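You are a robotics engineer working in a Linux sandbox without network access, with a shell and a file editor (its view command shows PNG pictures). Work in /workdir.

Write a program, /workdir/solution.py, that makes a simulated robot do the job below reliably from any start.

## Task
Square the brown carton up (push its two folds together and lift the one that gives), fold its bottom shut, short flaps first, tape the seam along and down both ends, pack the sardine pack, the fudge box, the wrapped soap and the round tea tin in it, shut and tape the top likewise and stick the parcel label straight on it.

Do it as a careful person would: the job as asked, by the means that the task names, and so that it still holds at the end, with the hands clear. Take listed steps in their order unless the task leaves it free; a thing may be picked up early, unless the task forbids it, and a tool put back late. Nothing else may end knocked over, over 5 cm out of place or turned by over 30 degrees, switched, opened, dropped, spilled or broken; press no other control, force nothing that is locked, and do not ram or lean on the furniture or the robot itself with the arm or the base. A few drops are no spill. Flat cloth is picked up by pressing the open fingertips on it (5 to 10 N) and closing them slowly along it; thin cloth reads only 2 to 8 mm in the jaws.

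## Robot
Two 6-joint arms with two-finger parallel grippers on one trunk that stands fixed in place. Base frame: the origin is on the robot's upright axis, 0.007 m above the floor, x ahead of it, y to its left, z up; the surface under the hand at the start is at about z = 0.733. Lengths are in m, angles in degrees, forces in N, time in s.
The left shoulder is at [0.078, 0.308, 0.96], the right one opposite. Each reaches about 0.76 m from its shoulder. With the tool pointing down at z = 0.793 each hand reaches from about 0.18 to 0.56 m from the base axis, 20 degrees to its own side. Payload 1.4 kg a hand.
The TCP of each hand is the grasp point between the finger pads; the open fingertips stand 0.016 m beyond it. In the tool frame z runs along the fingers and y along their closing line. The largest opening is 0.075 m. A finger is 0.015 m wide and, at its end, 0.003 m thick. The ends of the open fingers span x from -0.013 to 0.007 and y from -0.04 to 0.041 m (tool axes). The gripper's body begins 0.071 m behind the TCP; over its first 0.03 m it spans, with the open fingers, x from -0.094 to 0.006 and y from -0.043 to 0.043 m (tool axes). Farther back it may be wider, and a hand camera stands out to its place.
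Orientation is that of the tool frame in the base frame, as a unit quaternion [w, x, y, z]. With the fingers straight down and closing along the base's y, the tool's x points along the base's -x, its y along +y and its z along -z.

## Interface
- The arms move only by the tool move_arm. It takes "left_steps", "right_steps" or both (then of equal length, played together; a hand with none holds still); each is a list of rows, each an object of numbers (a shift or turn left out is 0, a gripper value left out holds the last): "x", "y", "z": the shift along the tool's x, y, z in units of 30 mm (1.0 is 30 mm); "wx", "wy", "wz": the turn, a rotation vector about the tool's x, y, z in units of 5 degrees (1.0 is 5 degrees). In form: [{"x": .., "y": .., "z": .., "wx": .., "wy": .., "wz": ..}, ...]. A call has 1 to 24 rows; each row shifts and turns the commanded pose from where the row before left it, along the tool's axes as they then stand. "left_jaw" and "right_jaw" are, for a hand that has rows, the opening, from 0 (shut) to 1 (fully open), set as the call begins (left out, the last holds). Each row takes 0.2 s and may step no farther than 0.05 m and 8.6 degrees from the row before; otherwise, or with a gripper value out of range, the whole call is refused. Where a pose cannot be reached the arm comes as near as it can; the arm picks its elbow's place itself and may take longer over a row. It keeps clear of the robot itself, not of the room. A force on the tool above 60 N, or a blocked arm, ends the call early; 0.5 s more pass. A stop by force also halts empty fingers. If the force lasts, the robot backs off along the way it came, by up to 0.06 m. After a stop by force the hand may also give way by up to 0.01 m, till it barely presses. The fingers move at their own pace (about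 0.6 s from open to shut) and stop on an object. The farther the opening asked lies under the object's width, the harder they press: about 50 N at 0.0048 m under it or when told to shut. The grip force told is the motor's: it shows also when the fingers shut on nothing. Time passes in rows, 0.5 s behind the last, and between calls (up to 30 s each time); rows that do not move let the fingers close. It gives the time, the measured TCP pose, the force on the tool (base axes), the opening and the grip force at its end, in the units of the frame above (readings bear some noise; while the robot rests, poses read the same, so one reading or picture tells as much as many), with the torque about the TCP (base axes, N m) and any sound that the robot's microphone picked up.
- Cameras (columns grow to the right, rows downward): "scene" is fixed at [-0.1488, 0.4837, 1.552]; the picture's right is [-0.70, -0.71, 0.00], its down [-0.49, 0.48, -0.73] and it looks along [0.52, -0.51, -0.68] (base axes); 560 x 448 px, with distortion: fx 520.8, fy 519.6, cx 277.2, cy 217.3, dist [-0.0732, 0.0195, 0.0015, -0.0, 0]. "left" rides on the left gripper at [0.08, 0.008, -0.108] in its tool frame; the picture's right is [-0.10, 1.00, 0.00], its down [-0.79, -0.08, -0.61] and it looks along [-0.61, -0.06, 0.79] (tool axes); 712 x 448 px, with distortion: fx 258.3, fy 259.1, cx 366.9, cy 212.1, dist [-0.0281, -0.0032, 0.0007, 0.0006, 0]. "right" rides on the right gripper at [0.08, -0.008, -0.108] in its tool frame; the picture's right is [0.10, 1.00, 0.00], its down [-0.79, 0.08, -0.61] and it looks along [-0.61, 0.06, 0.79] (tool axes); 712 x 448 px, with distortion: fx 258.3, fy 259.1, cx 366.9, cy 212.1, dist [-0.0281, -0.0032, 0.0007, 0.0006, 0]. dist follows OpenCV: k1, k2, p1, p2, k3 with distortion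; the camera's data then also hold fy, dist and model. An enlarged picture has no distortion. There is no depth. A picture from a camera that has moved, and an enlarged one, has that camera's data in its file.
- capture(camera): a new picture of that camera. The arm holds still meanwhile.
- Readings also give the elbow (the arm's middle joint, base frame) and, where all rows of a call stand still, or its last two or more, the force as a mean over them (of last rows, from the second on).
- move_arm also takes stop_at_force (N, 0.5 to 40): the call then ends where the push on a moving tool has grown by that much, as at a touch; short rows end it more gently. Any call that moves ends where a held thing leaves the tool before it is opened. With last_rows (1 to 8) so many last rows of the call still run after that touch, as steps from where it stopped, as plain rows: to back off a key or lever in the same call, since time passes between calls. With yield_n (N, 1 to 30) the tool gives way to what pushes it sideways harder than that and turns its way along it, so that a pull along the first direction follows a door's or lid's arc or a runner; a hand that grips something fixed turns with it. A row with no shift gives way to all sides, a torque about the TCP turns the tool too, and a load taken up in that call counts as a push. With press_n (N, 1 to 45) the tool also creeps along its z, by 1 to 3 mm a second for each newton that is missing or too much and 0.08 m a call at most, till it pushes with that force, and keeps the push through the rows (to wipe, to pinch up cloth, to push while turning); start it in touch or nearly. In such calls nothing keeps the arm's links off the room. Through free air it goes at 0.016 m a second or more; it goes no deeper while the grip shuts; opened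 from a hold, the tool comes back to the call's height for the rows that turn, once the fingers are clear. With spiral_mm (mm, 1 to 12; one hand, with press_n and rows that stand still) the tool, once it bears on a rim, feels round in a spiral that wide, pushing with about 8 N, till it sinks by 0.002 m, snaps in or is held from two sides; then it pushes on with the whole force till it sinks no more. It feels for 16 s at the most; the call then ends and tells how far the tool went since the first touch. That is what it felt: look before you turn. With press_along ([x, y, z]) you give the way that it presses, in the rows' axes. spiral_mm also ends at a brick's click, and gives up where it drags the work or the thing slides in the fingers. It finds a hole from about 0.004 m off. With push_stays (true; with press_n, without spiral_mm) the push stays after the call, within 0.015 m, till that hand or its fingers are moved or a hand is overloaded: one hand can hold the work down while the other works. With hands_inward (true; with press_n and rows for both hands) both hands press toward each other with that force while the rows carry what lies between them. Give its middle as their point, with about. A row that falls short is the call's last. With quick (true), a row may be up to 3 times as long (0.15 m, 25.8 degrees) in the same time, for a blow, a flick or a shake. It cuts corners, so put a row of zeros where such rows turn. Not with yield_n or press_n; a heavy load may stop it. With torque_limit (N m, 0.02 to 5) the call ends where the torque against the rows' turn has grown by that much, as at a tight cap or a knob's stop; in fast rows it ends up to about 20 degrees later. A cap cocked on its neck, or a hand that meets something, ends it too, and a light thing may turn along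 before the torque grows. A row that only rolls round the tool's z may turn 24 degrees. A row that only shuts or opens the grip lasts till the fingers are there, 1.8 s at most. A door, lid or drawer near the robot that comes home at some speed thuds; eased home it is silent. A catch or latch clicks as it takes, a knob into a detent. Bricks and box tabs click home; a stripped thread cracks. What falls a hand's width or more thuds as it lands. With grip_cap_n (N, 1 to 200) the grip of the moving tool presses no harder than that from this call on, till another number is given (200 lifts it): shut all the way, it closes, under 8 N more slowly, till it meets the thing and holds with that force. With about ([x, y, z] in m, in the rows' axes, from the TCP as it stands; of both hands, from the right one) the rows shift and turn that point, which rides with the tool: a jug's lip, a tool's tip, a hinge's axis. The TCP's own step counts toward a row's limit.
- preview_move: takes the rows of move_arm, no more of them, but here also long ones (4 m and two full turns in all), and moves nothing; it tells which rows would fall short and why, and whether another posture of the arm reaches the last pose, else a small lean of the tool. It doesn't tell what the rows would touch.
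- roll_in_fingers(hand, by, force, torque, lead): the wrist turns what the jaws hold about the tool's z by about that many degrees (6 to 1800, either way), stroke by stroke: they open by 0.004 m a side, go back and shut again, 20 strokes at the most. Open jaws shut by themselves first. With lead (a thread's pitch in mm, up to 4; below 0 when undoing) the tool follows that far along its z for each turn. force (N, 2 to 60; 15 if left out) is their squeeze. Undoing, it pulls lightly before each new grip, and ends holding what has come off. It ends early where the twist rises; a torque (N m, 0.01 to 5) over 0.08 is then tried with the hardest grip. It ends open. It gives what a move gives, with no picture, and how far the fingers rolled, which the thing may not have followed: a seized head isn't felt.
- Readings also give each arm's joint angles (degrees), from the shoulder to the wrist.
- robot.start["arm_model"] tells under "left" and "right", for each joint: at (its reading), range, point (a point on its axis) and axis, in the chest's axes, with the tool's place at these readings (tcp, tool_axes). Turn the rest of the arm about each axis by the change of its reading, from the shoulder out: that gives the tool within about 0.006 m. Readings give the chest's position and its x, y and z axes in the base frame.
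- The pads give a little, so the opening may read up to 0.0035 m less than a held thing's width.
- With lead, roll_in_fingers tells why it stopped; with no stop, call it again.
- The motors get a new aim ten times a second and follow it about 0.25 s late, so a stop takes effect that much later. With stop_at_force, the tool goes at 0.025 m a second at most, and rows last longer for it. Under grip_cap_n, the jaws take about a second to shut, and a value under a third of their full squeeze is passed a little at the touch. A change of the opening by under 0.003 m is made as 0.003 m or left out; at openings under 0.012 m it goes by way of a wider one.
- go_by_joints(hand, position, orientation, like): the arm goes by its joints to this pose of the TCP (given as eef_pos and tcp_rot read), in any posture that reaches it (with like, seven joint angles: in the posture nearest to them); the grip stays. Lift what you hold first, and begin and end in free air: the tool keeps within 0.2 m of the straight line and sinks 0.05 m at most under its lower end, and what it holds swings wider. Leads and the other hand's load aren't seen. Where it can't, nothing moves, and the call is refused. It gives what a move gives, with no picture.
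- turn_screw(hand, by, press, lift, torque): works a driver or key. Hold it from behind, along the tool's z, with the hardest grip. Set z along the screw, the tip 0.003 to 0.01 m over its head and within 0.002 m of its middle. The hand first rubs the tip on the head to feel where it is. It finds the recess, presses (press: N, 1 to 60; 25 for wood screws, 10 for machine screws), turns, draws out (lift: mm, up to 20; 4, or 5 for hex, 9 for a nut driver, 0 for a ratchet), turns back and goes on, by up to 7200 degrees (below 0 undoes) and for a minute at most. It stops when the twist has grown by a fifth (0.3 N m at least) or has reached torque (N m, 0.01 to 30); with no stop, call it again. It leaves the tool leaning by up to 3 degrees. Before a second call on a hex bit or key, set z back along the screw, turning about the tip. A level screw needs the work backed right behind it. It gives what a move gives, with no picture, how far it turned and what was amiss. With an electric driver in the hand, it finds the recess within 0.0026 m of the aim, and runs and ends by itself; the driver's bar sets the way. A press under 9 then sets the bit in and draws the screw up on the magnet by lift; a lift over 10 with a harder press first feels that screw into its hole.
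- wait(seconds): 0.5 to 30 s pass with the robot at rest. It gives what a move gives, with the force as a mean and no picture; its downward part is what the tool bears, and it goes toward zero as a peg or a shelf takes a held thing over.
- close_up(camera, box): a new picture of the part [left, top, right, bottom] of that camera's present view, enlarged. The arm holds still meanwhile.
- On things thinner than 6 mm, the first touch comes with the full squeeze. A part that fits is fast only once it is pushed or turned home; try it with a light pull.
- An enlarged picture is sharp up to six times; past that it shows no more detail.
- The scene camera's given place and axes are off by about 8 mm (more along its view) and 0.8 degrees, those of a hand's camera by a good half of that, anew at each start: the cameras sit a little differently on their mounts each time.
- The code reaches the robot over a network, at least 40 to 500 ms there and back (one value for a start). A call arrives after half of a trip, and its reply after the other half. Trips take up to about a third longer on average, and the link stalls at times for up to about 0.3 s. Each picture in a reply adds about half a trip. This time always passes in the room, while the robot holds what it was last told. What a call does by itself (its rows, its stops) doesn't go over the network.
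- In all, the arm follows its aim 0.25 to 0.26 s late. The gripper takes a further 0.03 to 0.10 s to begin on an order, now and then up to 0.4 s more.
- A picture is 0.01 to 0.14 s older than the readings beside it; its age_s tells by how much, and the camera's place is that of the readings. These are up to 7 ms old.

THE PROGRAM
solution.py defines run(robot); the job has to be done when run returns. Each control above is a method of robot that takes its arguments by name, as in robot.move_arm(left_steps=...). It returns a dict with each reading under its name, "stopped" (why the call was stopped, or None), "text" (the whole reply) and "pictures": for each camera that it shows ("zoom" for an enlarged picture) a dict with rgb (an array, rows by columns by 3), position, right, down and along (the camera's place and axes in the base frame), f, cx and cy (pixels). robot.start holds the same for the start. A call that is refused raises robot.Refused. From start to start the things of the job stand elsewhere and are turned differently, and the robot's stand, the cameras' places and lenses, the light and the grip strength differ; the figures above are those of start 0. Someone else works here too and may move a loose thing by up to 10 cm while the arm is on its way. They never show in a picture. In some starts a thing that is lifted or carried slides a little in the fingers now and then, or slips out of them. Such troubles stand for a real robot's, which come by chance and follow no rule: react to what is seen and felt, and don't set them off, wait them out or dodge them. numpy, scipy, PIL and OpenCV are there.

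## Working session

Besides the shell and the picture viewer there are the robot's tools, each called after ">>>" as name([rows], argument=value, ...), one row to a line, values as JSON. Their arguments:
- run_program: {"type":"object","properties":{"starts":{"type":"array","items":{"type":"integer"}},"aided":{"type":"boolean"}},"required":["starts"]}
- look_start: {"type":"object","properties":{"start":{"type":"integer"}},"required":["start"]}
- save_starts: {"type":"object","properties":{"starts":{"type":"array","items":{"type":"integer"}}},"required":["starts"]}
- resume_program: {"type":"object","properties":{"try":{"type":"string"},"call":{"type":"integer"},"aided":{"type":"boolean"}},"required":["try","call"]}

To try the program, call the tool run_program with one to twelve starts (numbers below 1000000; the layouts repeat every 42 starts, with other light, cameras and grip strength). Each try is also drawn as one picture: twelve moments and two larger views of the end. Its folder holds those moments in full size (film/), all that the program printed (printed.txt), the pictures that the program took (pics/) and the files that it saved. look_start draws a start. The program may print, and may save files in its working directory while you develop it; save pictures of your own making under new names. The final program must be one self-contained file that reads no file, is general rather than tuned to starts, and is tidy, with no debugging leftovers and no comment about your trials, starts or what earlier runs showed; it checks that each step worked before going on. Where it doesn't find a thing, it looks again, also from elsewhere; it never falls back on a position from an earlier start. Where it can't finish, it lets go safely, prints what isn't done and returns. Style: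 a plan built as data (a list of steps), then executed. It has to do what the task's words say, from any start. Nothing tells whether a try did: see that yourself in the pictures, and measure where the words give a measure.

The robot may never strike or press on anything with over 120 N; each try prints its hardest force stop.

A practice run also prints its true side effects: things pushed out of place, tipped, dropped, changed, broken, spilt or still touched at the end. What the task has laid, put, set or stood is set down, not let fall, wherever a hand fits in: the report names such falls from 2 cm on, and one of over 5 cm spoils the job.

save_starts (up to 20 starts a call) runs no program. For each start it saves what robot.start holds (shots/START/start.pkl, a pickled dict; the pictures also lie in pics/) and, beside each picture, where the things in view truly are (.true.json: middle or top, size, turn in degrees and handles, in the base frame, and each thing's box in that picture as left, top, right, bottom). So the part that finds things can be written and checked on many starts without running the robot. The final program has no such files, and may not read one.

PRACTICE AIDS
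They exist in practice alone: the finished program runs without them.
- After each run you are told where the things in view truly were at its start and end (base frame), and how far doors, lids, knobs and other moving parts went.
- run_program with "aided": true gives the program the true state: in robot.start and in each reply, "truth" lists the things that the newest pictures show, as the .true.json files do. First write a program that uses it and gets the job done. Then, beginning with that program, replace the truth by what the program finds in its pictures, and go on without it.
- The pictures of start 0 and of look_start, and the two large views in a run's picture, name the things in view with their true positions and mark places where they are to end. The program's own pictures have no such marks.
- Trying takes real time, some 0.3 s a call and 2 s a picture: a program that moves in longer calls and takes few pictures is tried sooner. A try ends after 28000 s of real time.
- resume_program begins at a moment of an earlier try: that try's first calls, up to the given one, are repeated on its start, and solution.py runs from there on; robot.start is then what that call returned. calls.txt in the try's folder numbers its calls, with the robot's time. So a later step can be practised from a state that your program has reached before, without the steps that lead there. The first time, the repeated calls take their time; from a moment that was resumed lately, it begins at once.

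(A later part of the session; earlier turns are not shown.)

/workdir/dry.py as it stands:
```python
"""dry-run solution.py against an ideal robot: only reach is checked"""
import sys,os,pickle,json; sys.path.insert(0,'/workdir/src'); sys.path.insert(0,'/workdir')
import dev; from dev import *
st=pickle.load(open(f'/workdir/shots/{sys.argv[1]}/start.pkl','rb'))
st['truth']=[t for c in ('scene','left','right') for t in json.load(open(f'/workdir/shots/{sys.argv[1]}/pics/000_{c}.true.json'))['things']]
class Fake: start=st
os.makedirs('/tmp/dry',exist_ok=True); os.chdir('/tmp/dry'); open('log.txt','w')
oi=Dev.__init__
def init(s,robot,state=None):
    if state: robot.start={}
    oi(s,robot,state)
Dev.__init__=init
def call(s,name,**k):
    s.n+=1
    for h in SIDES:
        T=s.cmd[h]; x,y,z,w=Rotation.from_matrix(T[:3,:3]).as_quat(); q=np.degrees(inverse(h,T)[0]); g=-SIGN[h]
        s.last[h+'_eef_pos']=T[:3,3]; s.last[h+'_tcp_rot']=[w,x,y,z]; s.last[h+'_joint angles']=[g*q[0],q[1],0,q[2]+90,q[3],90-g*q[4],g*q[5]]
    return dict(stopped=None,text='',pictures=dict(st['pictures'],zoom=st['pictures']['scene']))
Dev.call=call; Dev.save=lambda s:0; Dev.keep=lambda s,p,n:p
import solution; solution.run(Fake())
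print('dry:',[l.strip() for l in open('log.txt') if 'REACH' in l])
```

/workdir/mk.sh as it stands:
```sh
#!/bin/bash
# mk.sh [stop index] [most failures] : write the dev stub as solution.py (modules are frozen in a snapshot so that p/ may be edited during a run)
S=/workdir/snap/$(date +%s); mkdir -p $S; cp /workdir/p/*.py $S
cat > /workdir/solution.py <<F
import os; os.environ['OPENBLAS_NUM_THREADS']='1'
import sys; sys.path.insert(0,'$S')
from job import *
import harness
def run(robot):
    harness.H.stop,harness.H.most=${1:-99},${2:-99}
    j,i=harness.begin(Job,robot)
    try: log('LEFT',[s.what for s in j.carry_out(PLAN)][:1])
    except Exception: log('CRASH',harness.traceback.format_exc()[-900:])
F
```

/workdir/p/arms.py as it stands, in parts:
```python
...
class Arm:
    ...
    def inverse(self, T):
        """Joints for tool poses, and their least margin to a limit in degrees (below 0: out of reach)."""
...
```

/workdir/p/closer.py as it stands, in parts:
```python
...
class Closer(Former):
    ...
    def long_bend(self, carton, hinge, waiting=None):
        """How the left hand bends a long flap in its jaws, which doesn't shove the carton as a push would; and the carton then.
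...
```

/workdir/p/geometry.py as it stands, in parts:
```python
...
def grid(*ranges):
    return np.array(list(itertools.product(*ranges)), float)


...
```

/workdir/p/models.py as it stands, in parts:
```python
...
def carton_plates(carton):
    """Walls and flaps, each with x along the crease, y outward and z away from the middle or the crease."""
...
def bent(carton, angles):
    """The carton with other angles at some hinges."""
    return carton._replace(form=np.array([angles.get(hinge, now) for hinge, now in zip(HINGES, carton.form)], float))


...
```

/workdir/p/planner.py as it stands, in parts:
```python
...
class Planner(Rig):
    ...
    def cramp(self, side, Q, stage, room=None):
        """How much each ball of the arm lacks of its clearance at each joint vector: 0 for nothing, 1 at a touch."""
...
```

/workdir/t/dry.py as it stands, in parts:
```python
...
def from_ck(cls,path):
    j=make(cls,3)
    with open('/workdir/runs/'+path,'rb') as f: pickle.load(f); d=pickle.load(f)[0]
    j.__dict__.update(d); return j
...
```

```bash
cd /workdir/t && cat > fl9.py <<'E'
from dry import *
from job import *
for ck,h in (('086_start0/ck0914.pkl',('back','top')),('089_start4/ck0299.pkl',('front','bottom'))):
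  j=from_ck(Job,ck)
  (p,b),after=j.long_bend(j.carton,h)
  held=carton_plates(bent(j.carton,{h:HALF_SHUT})); qr=j.arms['right'].inverse(b.poses[1])[0]
  print(p.cost,b.cost,grid(range(-12, 13, 4), range(-20, 21, 4), (14,20,26,32,38))[b.index],np.degrees(qr).round())
  for w in LONG:
    l=j.cramp('right',qr,Stage(b.poses[1],0,[],[held[w,h[1]]])); print(w,[(int(k)-49,round(l[k],1)) for k in np.flatnonzero(l>.2)])
E
python3 fl9.py; cd ..; ./mk.sh 99 5; free -g | head -2; nproc
```

```text
3.136855094409141 3.9460650478238644 [ 12. -12.  38.] [ 3. 33. 24. 33. 46. 74.]
back [(-25, np.float64(0.9)), (-23, np.float64(0.9)), (-19, np.float64(0.9)), (-18, np.float64(0.5))]
front [(-1, np.float64(0.9))]
1.434692554644423 4.497455613354646 [ 12. -12.  38.] [ 6. 29.  3. 58. 46. 73.]
back [(-1, np.float64(0.5))]
front [(-25, np.float64(0.9)), (-23, np.float64(0.9)), (-19, np.float64(0.8)), (-18, np.float64(0.5))]
               total        used        free      shared  buff/cache   available
Mem:               3           0           2           0           1           3
2
```

>>> run_program(starts=[1,5,7,8,9,10], aided=true)

```text
start 1: the program ran to its end; ended at 644 s after 331 calls; force stops 0; side effects: none; picture: runs/090_start1/film.png
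truly, at the start (base frame, m): brown carton middle [0.404, -0.28, 0.744], turned -116.0 degrees; sardine pack middle [0.44, 0.077, 0.756], turned -23.0 degrees; brown carton inside top [0.364, -0.26, 0.83], turned -116.0 degrees; fudge box middle [0.346, 0.187, 0.761], turned 84.0 degrees; wrapped soap middle [0.427, -0.027, 0.756], turned -56.0 degrees; round tea tin middle [0.299, -0.038, 0.761], turned 50.0 degrees; parcel label middle [0.562, 0.005, 0.817], turned -112.0 degrees; brown carton left bottom flap middle [0.339, -0.208, 0.751], turned to 0.0 degrees (shut 90.0, open 0.0); brown carton front bottom flap middle [0.32, -0.238, 0.744], turned to 0.0 degrees (shut 90.0, open 0.0); brown carton left wall middle [0.42, -0.248, 0.751], turned to 2.0 degrees (shut 90.0, open 0.0); brown carton left top flap middle [0.5, -0.288, 0.751], turned to 0.0 degrees (shut 90.0, open 0.0); brown carton back bottom flap middle [0.245, -0.391, 0.754], turned to 0.0 degrees (shut 90.0, open 0.0); brown carton front top flap middle [0.488, -0.321, 0.744], turned to 0.0 degrees (shut 90.0, open 0.0); brown carton back wall middle [0.329, -0.432, 0.754], turned to 178.0 degrees (shut 90.0, open 0.0); brown carton back top flap middle [0.413, -0.474, 0.754], turned to 0.0 degrees (shut 90.0, open 0.0); label feeder middle [0.586, -0.005, 0.779], turned -112.0 degrees
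truly, at the end (base frame, m): brown carton middle [0.472, -0.174, 0.744], turned -116.0 degrees; sardine pack middle [0.423, 0.174, 0.756], turned -90.0 degrees; brown carton inside top [0.432, -0.155, 0.83], turned -116.0 degrees; fudge box middle [0.346, 0.187, 0.761], turned 84.0 degrees; wrapped soap middle [0.326, 0.043, 0.756], turned -46.0 degrees; round tea tin middle [0.278, -0.023, 0.761], turned -36.0 degrees; parcel label middle [0.562, 0.005, 0.817], turned -112.0 degrees; brown carton back bottom flap middle [0.334, -0.244, 0.873], turned to -12.3 degrees (shut 90.0, open 0.0); brown carton back wall middle [0.417, -0.285, 0.864], turned to 136.9 degrees (shut 90.0, open 0.0); brown carton right wall middle [0.391, -0.339, 0.802], turned to 43.1 degrees (shut 90.0, open 0.0); brown carton right bottom flap middle [0.31, -0.298, 0.803], turned to 0.8 degrees (shut 90.0, open 0.0); brown carton back top flap middle [0.501, -0.327, 0.864], turned to -0.5 degrees (shut 90.0, open 0.0); brown carton right top flap middle [0.472, -0.378, 0.803], turned to 1.0 degrees (shut 90.0, open 0.0); brown carton left bottom flap middle [0.418, -0.082, 0.805], turned to 0.4 degrees (shut 90.0, open 0.0); blue tape gun middle [0.295, -0.664, 0.771], turned 5.0 degrees; brown carton front bottom flap middle [0.388, -0.133, 0.744], turned to 0.8 degrees (shut 90.0, open 0.0)
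truly, parts that move: brown carton left bottom flap turns from 90 (shut) to 0 (open) degrees: 0 at the start, -1.5 to 0.4 on the way, 0.4 at the end; brown carton front bottom flap turns from 90 (shut) to 0 (open) degrees: 0 at the start, 0 to 3.2 on the way, 0.8 at the end; brown carton left wall turns from 90 (shut) to 0 (open) degrees: 2 at the start, 2 to 103.6 on the way, 43.1 at the end; brown carton left top flap turns from 90 (shut) to 0 (open) degrees: 0 at the start, -0.9 to 0 on the way, -0.9 at the end; brown carton back bottom flap turns from 90 (shut) to 0 (open) degrees: 0 at the start, -27.8 to 0 on the way, -12.3 at the end; brown carton front top flap turns from 90 (shut) to 0 (open) degrees: 0 at the start, 0 to 0.7 on the way, 0.7 at the end; brown carton back wall turns from 90 (shut) to 0 (open) degrees: 178 at the start, 76.4 to 178 on the way, 136.9 at the end; brown carton back top flap turns from 90 (shut) to 0 (open) degrees: 0 at the start, -0.6 to 0 on the way, -0.5 at the end
Could not open the carton and stand it up: the left hand was held up.
Could not open the carton and stand it up: the left hand lacks reach or room.
Could not open the carton and stand it up: the left hand lacks reach or room.
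Could not open the carton and stand it up: the left hand lacks reach or room.

start 5: the program ran to its end; ended at 1192 s after 820 calls; force stops 0; side effects: sardine pack was let fall 3 cm into its place; picture: runs/090_start5/film.png
truly, at the start (base frame, m): brown carton middle [0.559, -0.234, 0.747], turned -107.0 degrees; sardine pack middle [0.446, 0.19, 0.76], turned -41.0 degrees; brown carton inside top [0.516, -0.221, 0.834], turned -107.0 degrees; fudge box middle [0.443, 0.029, 0.763], turned -14.0 degrees; wrapped soap middle [0.576, 0.091, 0.76], turned 36.0 degrees; round tea tin middle [0.576, -0.055, 0.765], turned -117.0 degrees; parcel label middle [0.689, -0.034, 0.821], turned -107.0 degrees; brown carton front bottom flap middle [0.469, -0.206, 0.747], turned to 0.0 degrees (shut 90.0, open 0.0); brown carton left bottom flap middle [0.483, -0.174, 0.754], turned to 0.0 degrees (shut 90.0, open 0.0); brown carton back bottom flap middle [0.42, -0.369, 0.757], turned to 0.0 degrees (shut 90.0, open 0.0); brown carton left wall middle [0.569, -0.2, 0.754], turned to 2.0 degrees (shut 90.0, open 0.0); brown carton back wall middle [0.509, -0.396, 0.757], turned to 178.0 degrees (shut 90.0, open 0.0); brown carton left top flap middle [0.655, -0.227, 0.754], turned to 0.0 degrees (shut 90.0, open 0.0); brown carton front top flap middle [0.649, -0.261, 0.747], turned to 0.0 degrees (shut 90.0, open 0.0); brown carton back top flap middle [0.599, -0.424, 0.757], turned to 0.0 degrees (shut 90.0, open 0.0)
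truly, at the end (base frame, m): brown carton middle [0.519, -0.165, 0.798], turned -66.0 degrees; sardine pack middle [0.451, 0.198, 0.76], turned -46.0 degrees; brown carton inside top [0.44, -0.2, 0.753], turned -66.0 degrees; fudge box middle [0.376, 0.049, 0.763], turned -90.0 degrees; wrapped soap middle [0.45, 0.075, 0.76], turned -90.0 degrees; round tea tin middle [0.374, 0.147, 0.765], turned -47.0 degrees; parcel label middle [0.689, -0.035, 0.821], turned -107.0 degrees; brown carton back top flap middle [0.363, -0.241, 0.892], turned to 0.4 degrees (shut 90.0, open 0.0); brown carton right top flap middle [0.491, -0.314, 0.888], turned to -0.0 degrees (shut 90.0, open 0.0); brown carton front top flap middle [0.518, -0.165, 0.892], turned to 1.3 degrees (shut 90.0, open 0.0); brown carton back wall middle [0.363, -0.242, 0.798], turned to 92.3 degrees (shut 90.0, open 0.0); brown carton left top flap middle [0.391, -0.093, 0.888], turned to 1.1 degrees (shut 90.0, open 0.0); brown carton right wall middle [0.491, -0.314, 0.798], turned to 87.7 degrees (shut 90.0, open 0.0); brown carton back bottom flap middle [0.403, -0.224, 0.747], turned to 90.2 degrees (shut 90.0, open 0.0); brown carton right bottom flap middle [0.472, -0.275, 0.751], turned to 89.9 degrees (shut 90.0, open 0.0); brown carton left wall middle [0.391, -0.092, 0.798], turned to 87.7 degrees (shut 90.0, open 0.0)
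truly, parts that move: brown carton front bottom flap turns from 90 (shut) to 0 (open) degrees: 0 at the start, -1.7 to 90.3 on the way, 90.2 at the end; brown carton left bottom flap turns from 90 (shut) to 0 (open) degrees: 0 at the start, -1.2 to 147.2 on the way, 89.9 at the end; brown carton back bottom flap turns from 90 (shut) to 0 (open) degrees: 0 at the start, -9.1 to 90.3 on the way, 90.2 at the end; brown carton left wall turns from 90 (shut) to 0 (open) degrees: 2 at the start, 2 to 134.2 on the way, 87.7 at the end; brown carton back wall turns from 90 (shut) to 0 (open) degrees: 178 at the start, 45.8 to 178 on the way, 92.3 at the end; brown carton left top flap turns from 90 (shut) to 0 (open) degrees: 0 at the start, 0 to 1.2 on the way, 1.1 at the end; brown carton front top flap turns from 90 (shut) to 0 (open) degrees: 0 at the start, -0.3 to 3.8 on the way, 1.3 at the end; brown carton back top flap turns from 90 (shut) to 0 (open) degrees: 0 at the start, -0.1 to 4.6 on the way, 0.4 at the end
Could not fold the short bottom flaps: the left hand was held up.
Could not pack the sardine pack: the right hand lacks reach or room.
Could not pack the sardine pack: the right hand lacks reach or room.
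Could not pack the sardine pack: stopped in row 6 (left hand): the held thing left the tool; the commanded pose is now the measured one.

start 7: the program ran to its end; ended at 2133 s after 1585 calls; force stops 0; side effects: none; picture: runs/090_start7/film.png
truly, at the start (base frame, m): brown carton middle [0.462, -0.329, 0.738], turned -98.0 degrees; sardine pack middle [0.411, 0.12, 0.75], turned 166.0 degrees; brown carton inside top [0.418, -0.323, 0.825], turned -98.0 degrees; fudge box middle [0.409, -0.11, 0.754], turned 57.0 degrees; wrapped soap middle [0.446, 0.002, 0.75], turned -86.0 degrees; round tea tin middle [0.287, -0.148, 0.756], turned -127.0 degrees; parcel label middle [0.557, -0.031, 0.812], turned -104.0 degrees; brown carton left bottom flap middle [0.378, -0.282, 0.745], turned to 0.0 degrees (shut 90.0, open 0.0); brown carton front bottom flap middle [0.369, -0.316, 0.738], turned to 0.0 degrees (shut 90.0, open 0.0); brown carton left wall middle [0.467, -0.294, 0.745], turned to 2.0 degrees (shut 90.0, open 0.0); brown carton back bottom flap middle [0.345, -0.484, 0.748], turned to 0.0 degrees (shut 90.0, open 0.0); brown carton right bottom flap middle [0.344, -0.519, 0.741], turned to -0.0 degrees (shut 90.0, open 0.0); brown carton left top flap middle [0.556, -0.307, 0.745], turned to 0.0 degrees (shut 90.0, open 0.0); brown carton back wall middle [0.438, -0.497, 0.748], turned to 178.0 degrees (shut 90.0, open 0.0); brown carton front top flap middle [0.555, -0.343, 0.738], turned to 0.0 degrees (shut 90.0, open 0.0); brown carton back top flap middle [0.531, -0.511, 0.748], turned to 0.0 degrees (shut 90.0, open 0.0)
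truly, at the end (base frame, m): brown carton middle [0.48, -0.188, 0.789], turned -47.0 degrees; parcel label middle [0.421, -0.249, 0.841], turned -137.0 degrees; brown carton back top flap middle [0.385, -0.277, 0.839], turned to 90.2 degrees (shut 90.0, open 0.0); brown carton back wall middle [0.353, -0.307, 0.789], turned to 90.2 degrees (shut 90.0, open 0.0); brown carton right top flap middle [0.47, -0.305, 0.836], turned to 89.9 degrees (shut 90.0, open 0.0); brown carton left top flap middle [0.363, -0.19, 0.836], turned to 89.9 degrees (shut 90.0, open 0.0); brown carton front top flap middle [0.449, -0.218, 0.839], turned to 90.2 degrees (shut 90.0, open 0.0); brown carton left wall middle [0.334, -0.158, 0.789], turned to 89.8 degrees (shut 90.0, open 0.0); brown carton right wall middle [0.499, -0.337, 0.789], turned to 89.8 degrees (shut 90.0, open 0.0); brown carton back bottom flap middle [0.385, -0.277, 0.738], turned to 90.0 degrees (shut 90.0, open 0.0); label feeder middle [0.583, -0.038, 0.774], turned -104.0 degrees; blue tape gun middle [0.334, -0.732, 0.765], turned 6.0 degrees
truly, parts that move: brown carton left bottom flap turns from 90 (shut) to 0 (open) degrees: 0 at the start, -1.3 to 144 on the way, 89.7 at the end; brown carton front bottom flap turns from 90 (shut) to 0 (open) degrees: 0 at the start, -1.7 to 90.3 on the way, 90 at the end; brown carton left wall turns from 90 (shut) to 0 (open) degrees: 2 at the start, 2 to 134.2 on the way, 89.8 at the end; brown carton back bottom flap turns from 90 (shut) to 0 (open) degrees: 0 at the start, -7.2 to 90.3 on the way, 90 at the end; brown carton right bottom flap turns from 90 (shut) to 0 (open) degrees: -0 at the start, -0.7 to 133.1 on the way, 89.7 at the end; brown carton left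 top flap turns from 90 (shut) to 0 (open) degrees: 0 at the start, -33.4 to 115.3 on the way, 89.9 at the end; brown carton back wall turns from 90 (shut) to 0 (open) degrees: 178 at the start, 45.8 to 178 on the way, 90.2 at the end; brown carton front top flap turns from 90 (shut) to 0 (open) degrees: 0 at the start, -4.2 to 90.3 on the way, 90.2 at the end
Could not fold the short top flaps: the left hand was held up.
Could not fold the short top flaps: the short flaps sprang back too far.

start 8: the program ran to its end; ended at 1724 s after 1407 calls; force stops 0; side effects: none; picture: runs/090_start8/film.png
truly, at the start (base frame, m): brown carton middle [0.332, -0.209, 0.751], turned -94.0 degrees; sardine pack middle [0.415, 0.174, 0.763], turned -162.0 degrees; brown carton inside top [0.287, -0.206, 0.838], turned -94.0 degrees; fudge box middle [0.313, 0.01, 0.766], turned -29.0 degrees; wrapped soap middle [0.296, 0.199, 0.762], turned 178.0 degrees; round tea tin middle [0.466, -0.063, 0.769], turned 175.0 degrees; parcel label middle [0.476, 0.041, 0.824], turned -94.0 degrees; brown carton left wall middle [0.334, -0.174, 0.758], turned to 2.0 degrees (shut 90.0, open 0.0); brown carton left bottom flap middle [0.245, -0.167, 0.758], turned to 0.0 degrees (shut 90.0, open 0.0); brown carton front bottom flap middle [0.238, -0.202, 0.751], turned to 0.0 degrees (shut 90.0, open 0.0); brown carton left top flap middle [0.424, -0.181, 0.758], turned to 0.0 degrees (shut 90.0, open 0.0); brown carton front top flap middle [0.425, -0.216, 0.751], turned to 0.0 degrees (shut 90.0, open 0.0); brown carton back wall middle [0.319, -0.379, 0.761], turned to 178.0 degrees (shut 90.0, open 0.0); label feeder middle [0.502, 0.039, 0.787], turned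 -94.0 degrees; brown carton back bottom flap middle [0.225, -0.371, 0.761], turned to 0.0 degrees (shut 90.0, open 0.0); brown carton back top flap middle [0.412, -0.386, 0.761], turned to 0.0 degrees (shut 90.0, open 0.0)
truly, at the end (base frame, m): brown carton middle [0.474, -0.141, 0.802], turned -52.0 degrees; parcel label middle [0.408, -0.199, 0.854], turned -142.0 degrees; brown carton back wall middle [0.342, -0.253, 0.802], turned to 92.2 degrees (shut 90.0, open 0.0); brown carton back top flap middle [0.376, -0.227, 0.852], turned to 90.2 degrees (shut 90.0, open 0.0); brown carton right top flap middle [0.456, -0.26, 0.848], turned to 89.9 degrees (shut 90.0, open 0.0); brown carton left top flap middle [0.361, -0.135, 0.848], turned to 89.9 degrees (shut 90.0, open 0.0); brown carton left wall middle [0.333, -0.102, 0.802], turned to 87.8 degrees (shut 90.0, open 0.0); brown carton back bottom flap middle [0.376, -0.227, 0.751], turned to 90.0 degrees (shut 90.0, open 0.0); brown carton right wall middle [0.483, -0.293, 0.802], turned to 87.8 degrees (shut 90.0, open 0.0); label feeder middle [0.502, 0.039, 0.787], turned -94.0 degrees; brown carton front top flap middle [0.44, -0.168, 0.852], turned to 90.2 degrees (shut 90.0, open 0.0); blue tape gun middle [0.314, -0.657, 0.778], turned 12.0 degrees
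truly, parts that move: brown carton left wall turns from 90 (shut) to 0 (open) degrees: 2 at the start, 2 to 133.7 on the way, 87.8 at the end; brown carton left bottom flap turns from 90 (shut) to 0 (open) degrees: 0 at the start, -0.9 to 133 on the way, 89.7 at the end; brown carton front bottom flap turns from 90 (shut) to 0 (open) degrees: 0 at the start, -3.2 to 90.3 on the way, 90 at the end; brown carton left top flap turns from 90 (shut) to 0 (open) degrees: 0 at the start, -2.2 to 117 on the way, 89.9 at the end; brown carton front top flap turns from 90 (shut) to 0 (open) degrees: 0 at the start, 0 to 90.3 on the way, 90.2 at the end; brown carton back wall turns from 90 (shut) to 0 (open) degrees: 178 at the start, 46.3 to 178 on the way, 92.2 at the end; brown carton back bottom flap turns from 90 (shut) to 0 (open) degrees: 0 at the start, -16.8 to 90.3 on the way, 90 at the end; brown carton back top flap turns from 90 (shut) to 0 (open) degrees: 0 at the start, -0.9 to 90.3 on the way, 90.2 at the end
Could not fold the long bottom flaps: a pose was out of reach.

start 9: the program ran to its end; ended at 388 s after 250 calls; force stops 0; side effects: none; picture: runs/090_start9/film.png
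truly, at the start (base frame, m): brown carton middle [0.442, -0.023, 0.742], turned -98.0 degrees; sardine pack middle [0.343, 0.222, 0.754], turned -174.0 degrees; brown carton inside top [0.398, -0.016, 0.829], turned -98.0 degrees; fudge box middle [0.32, 0.341, 0.76], turned 26.0 degrees; wrapped soap middle [0.438, 0.256, 0.755], turned -89.0 degrees; round tea tin middle [0.519, 0.308, 0.76], turned -158.0 degrees; parcel label middle [0.58, 0.167, 0.815], turned -56.0 degrees; brown carton front bottom flap middle [0.349, -0.01, 0.742], turned to 0.0 degrees (shut 90.0, open 0.0); brown carton left bottom flap middle [0.358, 0.025, 0.749], turned to 0.0 degrees (shut 90.0, open 0.0); brown carton back bottom flap middle [0.325, -0.178, 0.752], turned to 0.0 degrees (shut 90.0, open 0.0); brown carton right bottom flap middle [0.324, -0.213, 0.745], turned to -0.0 degrees (shut 90.0, open 0.0); brown carton left wall middle [0.447, 0.012, 0.749], turned to 2.0 degrees (shut 90.0, open 0.0); brown carton back wall middle [0.418, -0.191, 0.752], turned to 178.0 degrees (shut 90.0, open 0.0); brown carton right wall middle [0.413, -0.226, 0.745], turned to 2.0 degrees (shut 90.0, open 0.0); label feeder middle [0.601, 0.181, 0.778], turned -56.0 degrees; brown carton front top flap middle [0.535, -0.036, 0.742], turned to 0.0 degrees (shut 90.0, open 0.0)
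truly, at the end (base frame, m): brown carton middle [0.449, -0.06, 0.877], turned -108.0 degrees; sardine pack middle [0.343, 0.222, 0.754], turned -174.0 degrees; brown carton inside top [0.531, -0.087, 0.921], turned -108.0 degrees; fudge box middle [0.32, 0.341, 0.76], turned 26.0 degrees; wrapped soap middle [0.438, 0.256, 0.755], turned -89.0 degrees; round tea tin middle [0.519, 0.308, 0.76], turned -158.0 degrees; parcel label middle [0.58, 0.167, 0.815], turned -56.0 degrees; brown carton right bottom flap middle [0.463, -0.244, 0.967], turned to -0.4 degrees (shut 90.0, open 0.0); brown carton right wall middle [0.463, -0.244, 0.877], turned to 55.0 degrees (shut 90.0, open 0.0); brown carton back bottom flap middle [0.555, -0.197, 0.971], turned to -0.3 degrees (shut 90.0, open 0.0); brown carton back wall middle [0.555, -0.197, 0.877], turned to 125.0 degrees (shut 90.0, open 0.0); brown carton right top flap middle [0.463, -0.244, 0.787], turned to -0.1 degrees (shut 90.0, open 0.0); brown carton left bottom flap middle [0.541, -0.014, 0.967], turned to -0.1 degrees (shut 90.0, open 0.0); brown carton front bottom flap middle [0.449, -0.061, 0.971], turned to 0.5 degrees (shut 90.0, open 0.0); brown carton back top flap middle [0.553, -0.197, 0.783], turned to 1.7 degrees (shut 90.0, open 0.0); brown carton left wall middle [0.541, -0.014, 0.877], turned to 55.0 degrees (shut 90.0, open 0.0)
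truly, parts that move: brown carton front bottom flap turns from 90 (shut) to 0 (open) degrees: 0 at the start, 0 to 0.5 on the way, 0.5 at the end; brown carton left bottom flap turns from 90 (shut) to 0 (open) degrees: 0 at the start, -0.1 to 0 on the way, -0.1 at the end; brown carton back bottom flap turns from 90 (shut) to 0 (open) degrees: 0 at the start, -13 to 13 on the way, -0.3 at the end; brown carton right bottom flap turns from 90 (shut) to 0 (open) degrees: -0 at the start, -7.3 to -0 on the way, -0.4 at the end; brown carton left wall turns from 90 (shut) to 0 (open) degrees: 2 at the start, 2 to 105 on the way, 55 at the end; brown carton back wall turns from 90 (shut) to 0 (open) degrees: 178 at the start, 75 to 178 on the way, 125 at the end; brown carton right wall turns from 90 (shut) to 0 (open) degrees: 2 at the start, 2 to 105 on the way, 55 at the end; brown carton front top flap turns from 90 (shut) to 0 (open) degrees: 0 at the start, 0 to 1 on the way, 1 at the end
Could not open the carton and stand it up: the left hand was held up.
Could not square the carton: the left hand lacks reach or room.
Could not square the carton: the left hand lacks reach or room.
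Could not square the carton: the left hand lacks reach or room.
Could not square the carton: the left hand lacks reach or room.

start 10: the program ran to its end; ended at 1396 s after 1011 calls; force stops 0; side effects: gift soap is still touched; picture: runs/090_start10/film.png
truly, at the start (base frame, m): brown carton middle [0.467, -0.163, 0.742], turned -55.0 degrees; sardine pack middle [0.395, 0.126, 0.755], turned 79.0 degrees; brown carton inside top [0.43, -0.188, 0.829], turned -55.0 degrees; fudge box middle [0.271, 0.103, 0.758], turned 62.0 degrees; wrapped soap middle [0.321, 0.257, 0.755], turned 180.0 degrees; round tea tin middle [0.405, 0.012, 0.761], turned 96.0 degrees; parcel label middle [0.517, 0.122, 0.816], turned -54.0 degrees; brown carton left bottom flap middle [0.373, -0.186, 0.749], turned to 0.0 degrees (shut 90.0, open 0.0); brown carton front bottom flap middle [0.39, -0.217, 0.742], turned to 0.0 degrees (shut 90.0, open 0.0); brown carton left wall middle [0.447, -0.134, 0.749], turned to 2.0 degrees (shut 90.0, open 0.0); brown carton left top flap middle [0.52, -0.082, 0.749], turned to 0.0 degrees (shut 90.0, open 0.0); brown carton front top flap middle [0.544, -0.109, 0.742], turned to 0.0 degrees (shut 90.0, open 0.0); brown carton back bottom flap middle [0.488, -0.356, 0.752], turned to 0.0 degrees (shut 90.0, open 0.0); brown carton back wall middle [0.565, -0.302, 0.752], turned to 178.0 degrees (shut 90.0, open 0.0); brown carton right bottom flap middle [0.511, -0.382, 0.745], turned to -0.0 degrees (shut 90.0, open 0.0); brown carton back top flap middle [0.641, -0.248, 0.752], turned to 0.0 degrees (shut 90.0, open 0.0)
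truly, at the end (base frame, m): brown carton middle [0.455, -0.148, 0.793], turned -68.0 degrees; sardine pack middle [0.439, -0.208, 0.762], turned -66.0 degrees; brown carton inside top [0.374, -0.18, 0.748], turned -68.0 degrees; fudge box middle [0.397, -0.103, 0.765], turned 113.0 degrees; wrapped soap middle [0.408, -0.232, 0.973], turned 113.0 degrees; round tea tin middle [0.273, 0.004, 0.761], turned 127.0 degrees; parcel label middle [0.517, 0.122, 0.816], turned -54.0 degrees; brown carton right top flap middle [0.419, -0.295, 0.883], turned to 1.1 degrees (shut 90.0, open 0.0); brown carton front top flap middle [0.456, -0.148, 0.887], turned to -1.4 degrees (shut 90.0, open 0.0); brown carton back top flap middle [0.317, -0.207, 0.879], turned to 33.7 degrees (shut 90.0, open 0.0); brown carton right wall middle [0.419, -0.296, 0.793], turned to 88.6 degrees (shut 90.0, open 0.0); brown carton left top flap middle [0.33, -0.07, 0.883], turned to 1.5 degrees (shut 90.0, open 0.0); brown carton back wall middle [0.295, -0.216, 0.793], turned to 91.4 degrees (shut 90.0, open 0.0); brown carton right bottom flap middle [0.403, -0.256, 0.746], turned to 89.8 degrees (shut 90.0, open 0.0); brown carton front bottom flap middle [0.414, -0.164, 0.742], turned to 90.1 degrees (shut 90.0, open 0.0); brown carton back bottom flap middle [0.335, -0.2, 0.742], turned to 90.1 degrees (shut 90.0, open 0.0)
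truly, parts that move: brown carton left bottom flap turns from 90 (shut) to 0 (open) degrees: 0 at the start, -1.4 to 139.5 on the way, 89.8 at the end; brown carton front bottom flap turns from 90 (shut) to 0 (open) degrees: 0 at the start, 0 to 90.3 on the way, 90.1 at the end; brown carton left wall turns from 90 (shut) to 0 (open) degrees: 2 at the start, 2 to 135 on the way, 88.6 at the end; brown carton left top flap turns from 90 (shut) to 0 (open) degrees: 0 at the start, 0 to 3.2 on the way, 1.5 at the end; brown carton front top flap turns from 90 (shut) to 0 (open) degrees: 0 at the start, -1.4 to 1.4 on the way, -1.4 at the end; brown carton back bottom flap turns from 90 (shut) to 0 (open) degrees: 0 at the start, -18.2 to 90.3 on the way, 90.1 at the end; brown carton back wall turns from 90 (shut) to 0 (open) degrees: 178 at the start, 45 to 178 on the way, 91.4 at the end; brown carton right bottom flap turns from 90 (shut) to 0 (open) degrees: -0 at the start, -1.2 to 130.6 on the way, 89.8 at the end
Could not put the tape gun back: the tape gun did not get down to its place.
Could not pack the wrapped soap: stopped in row 6 (right hand): the held thing left the tool; the commanded pose is now the measured one.
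  And stopped in row 1 (right hand): the held thing left the tool; the commanded pose is now the measured one.
Could not pack the wrapped soap: the wrapped soap slipped out of the jaws.
Could not pack the wrapped soap: the right hand was held up.
Could not pack the wrapped soap: the right hand lacks reach or room.
```

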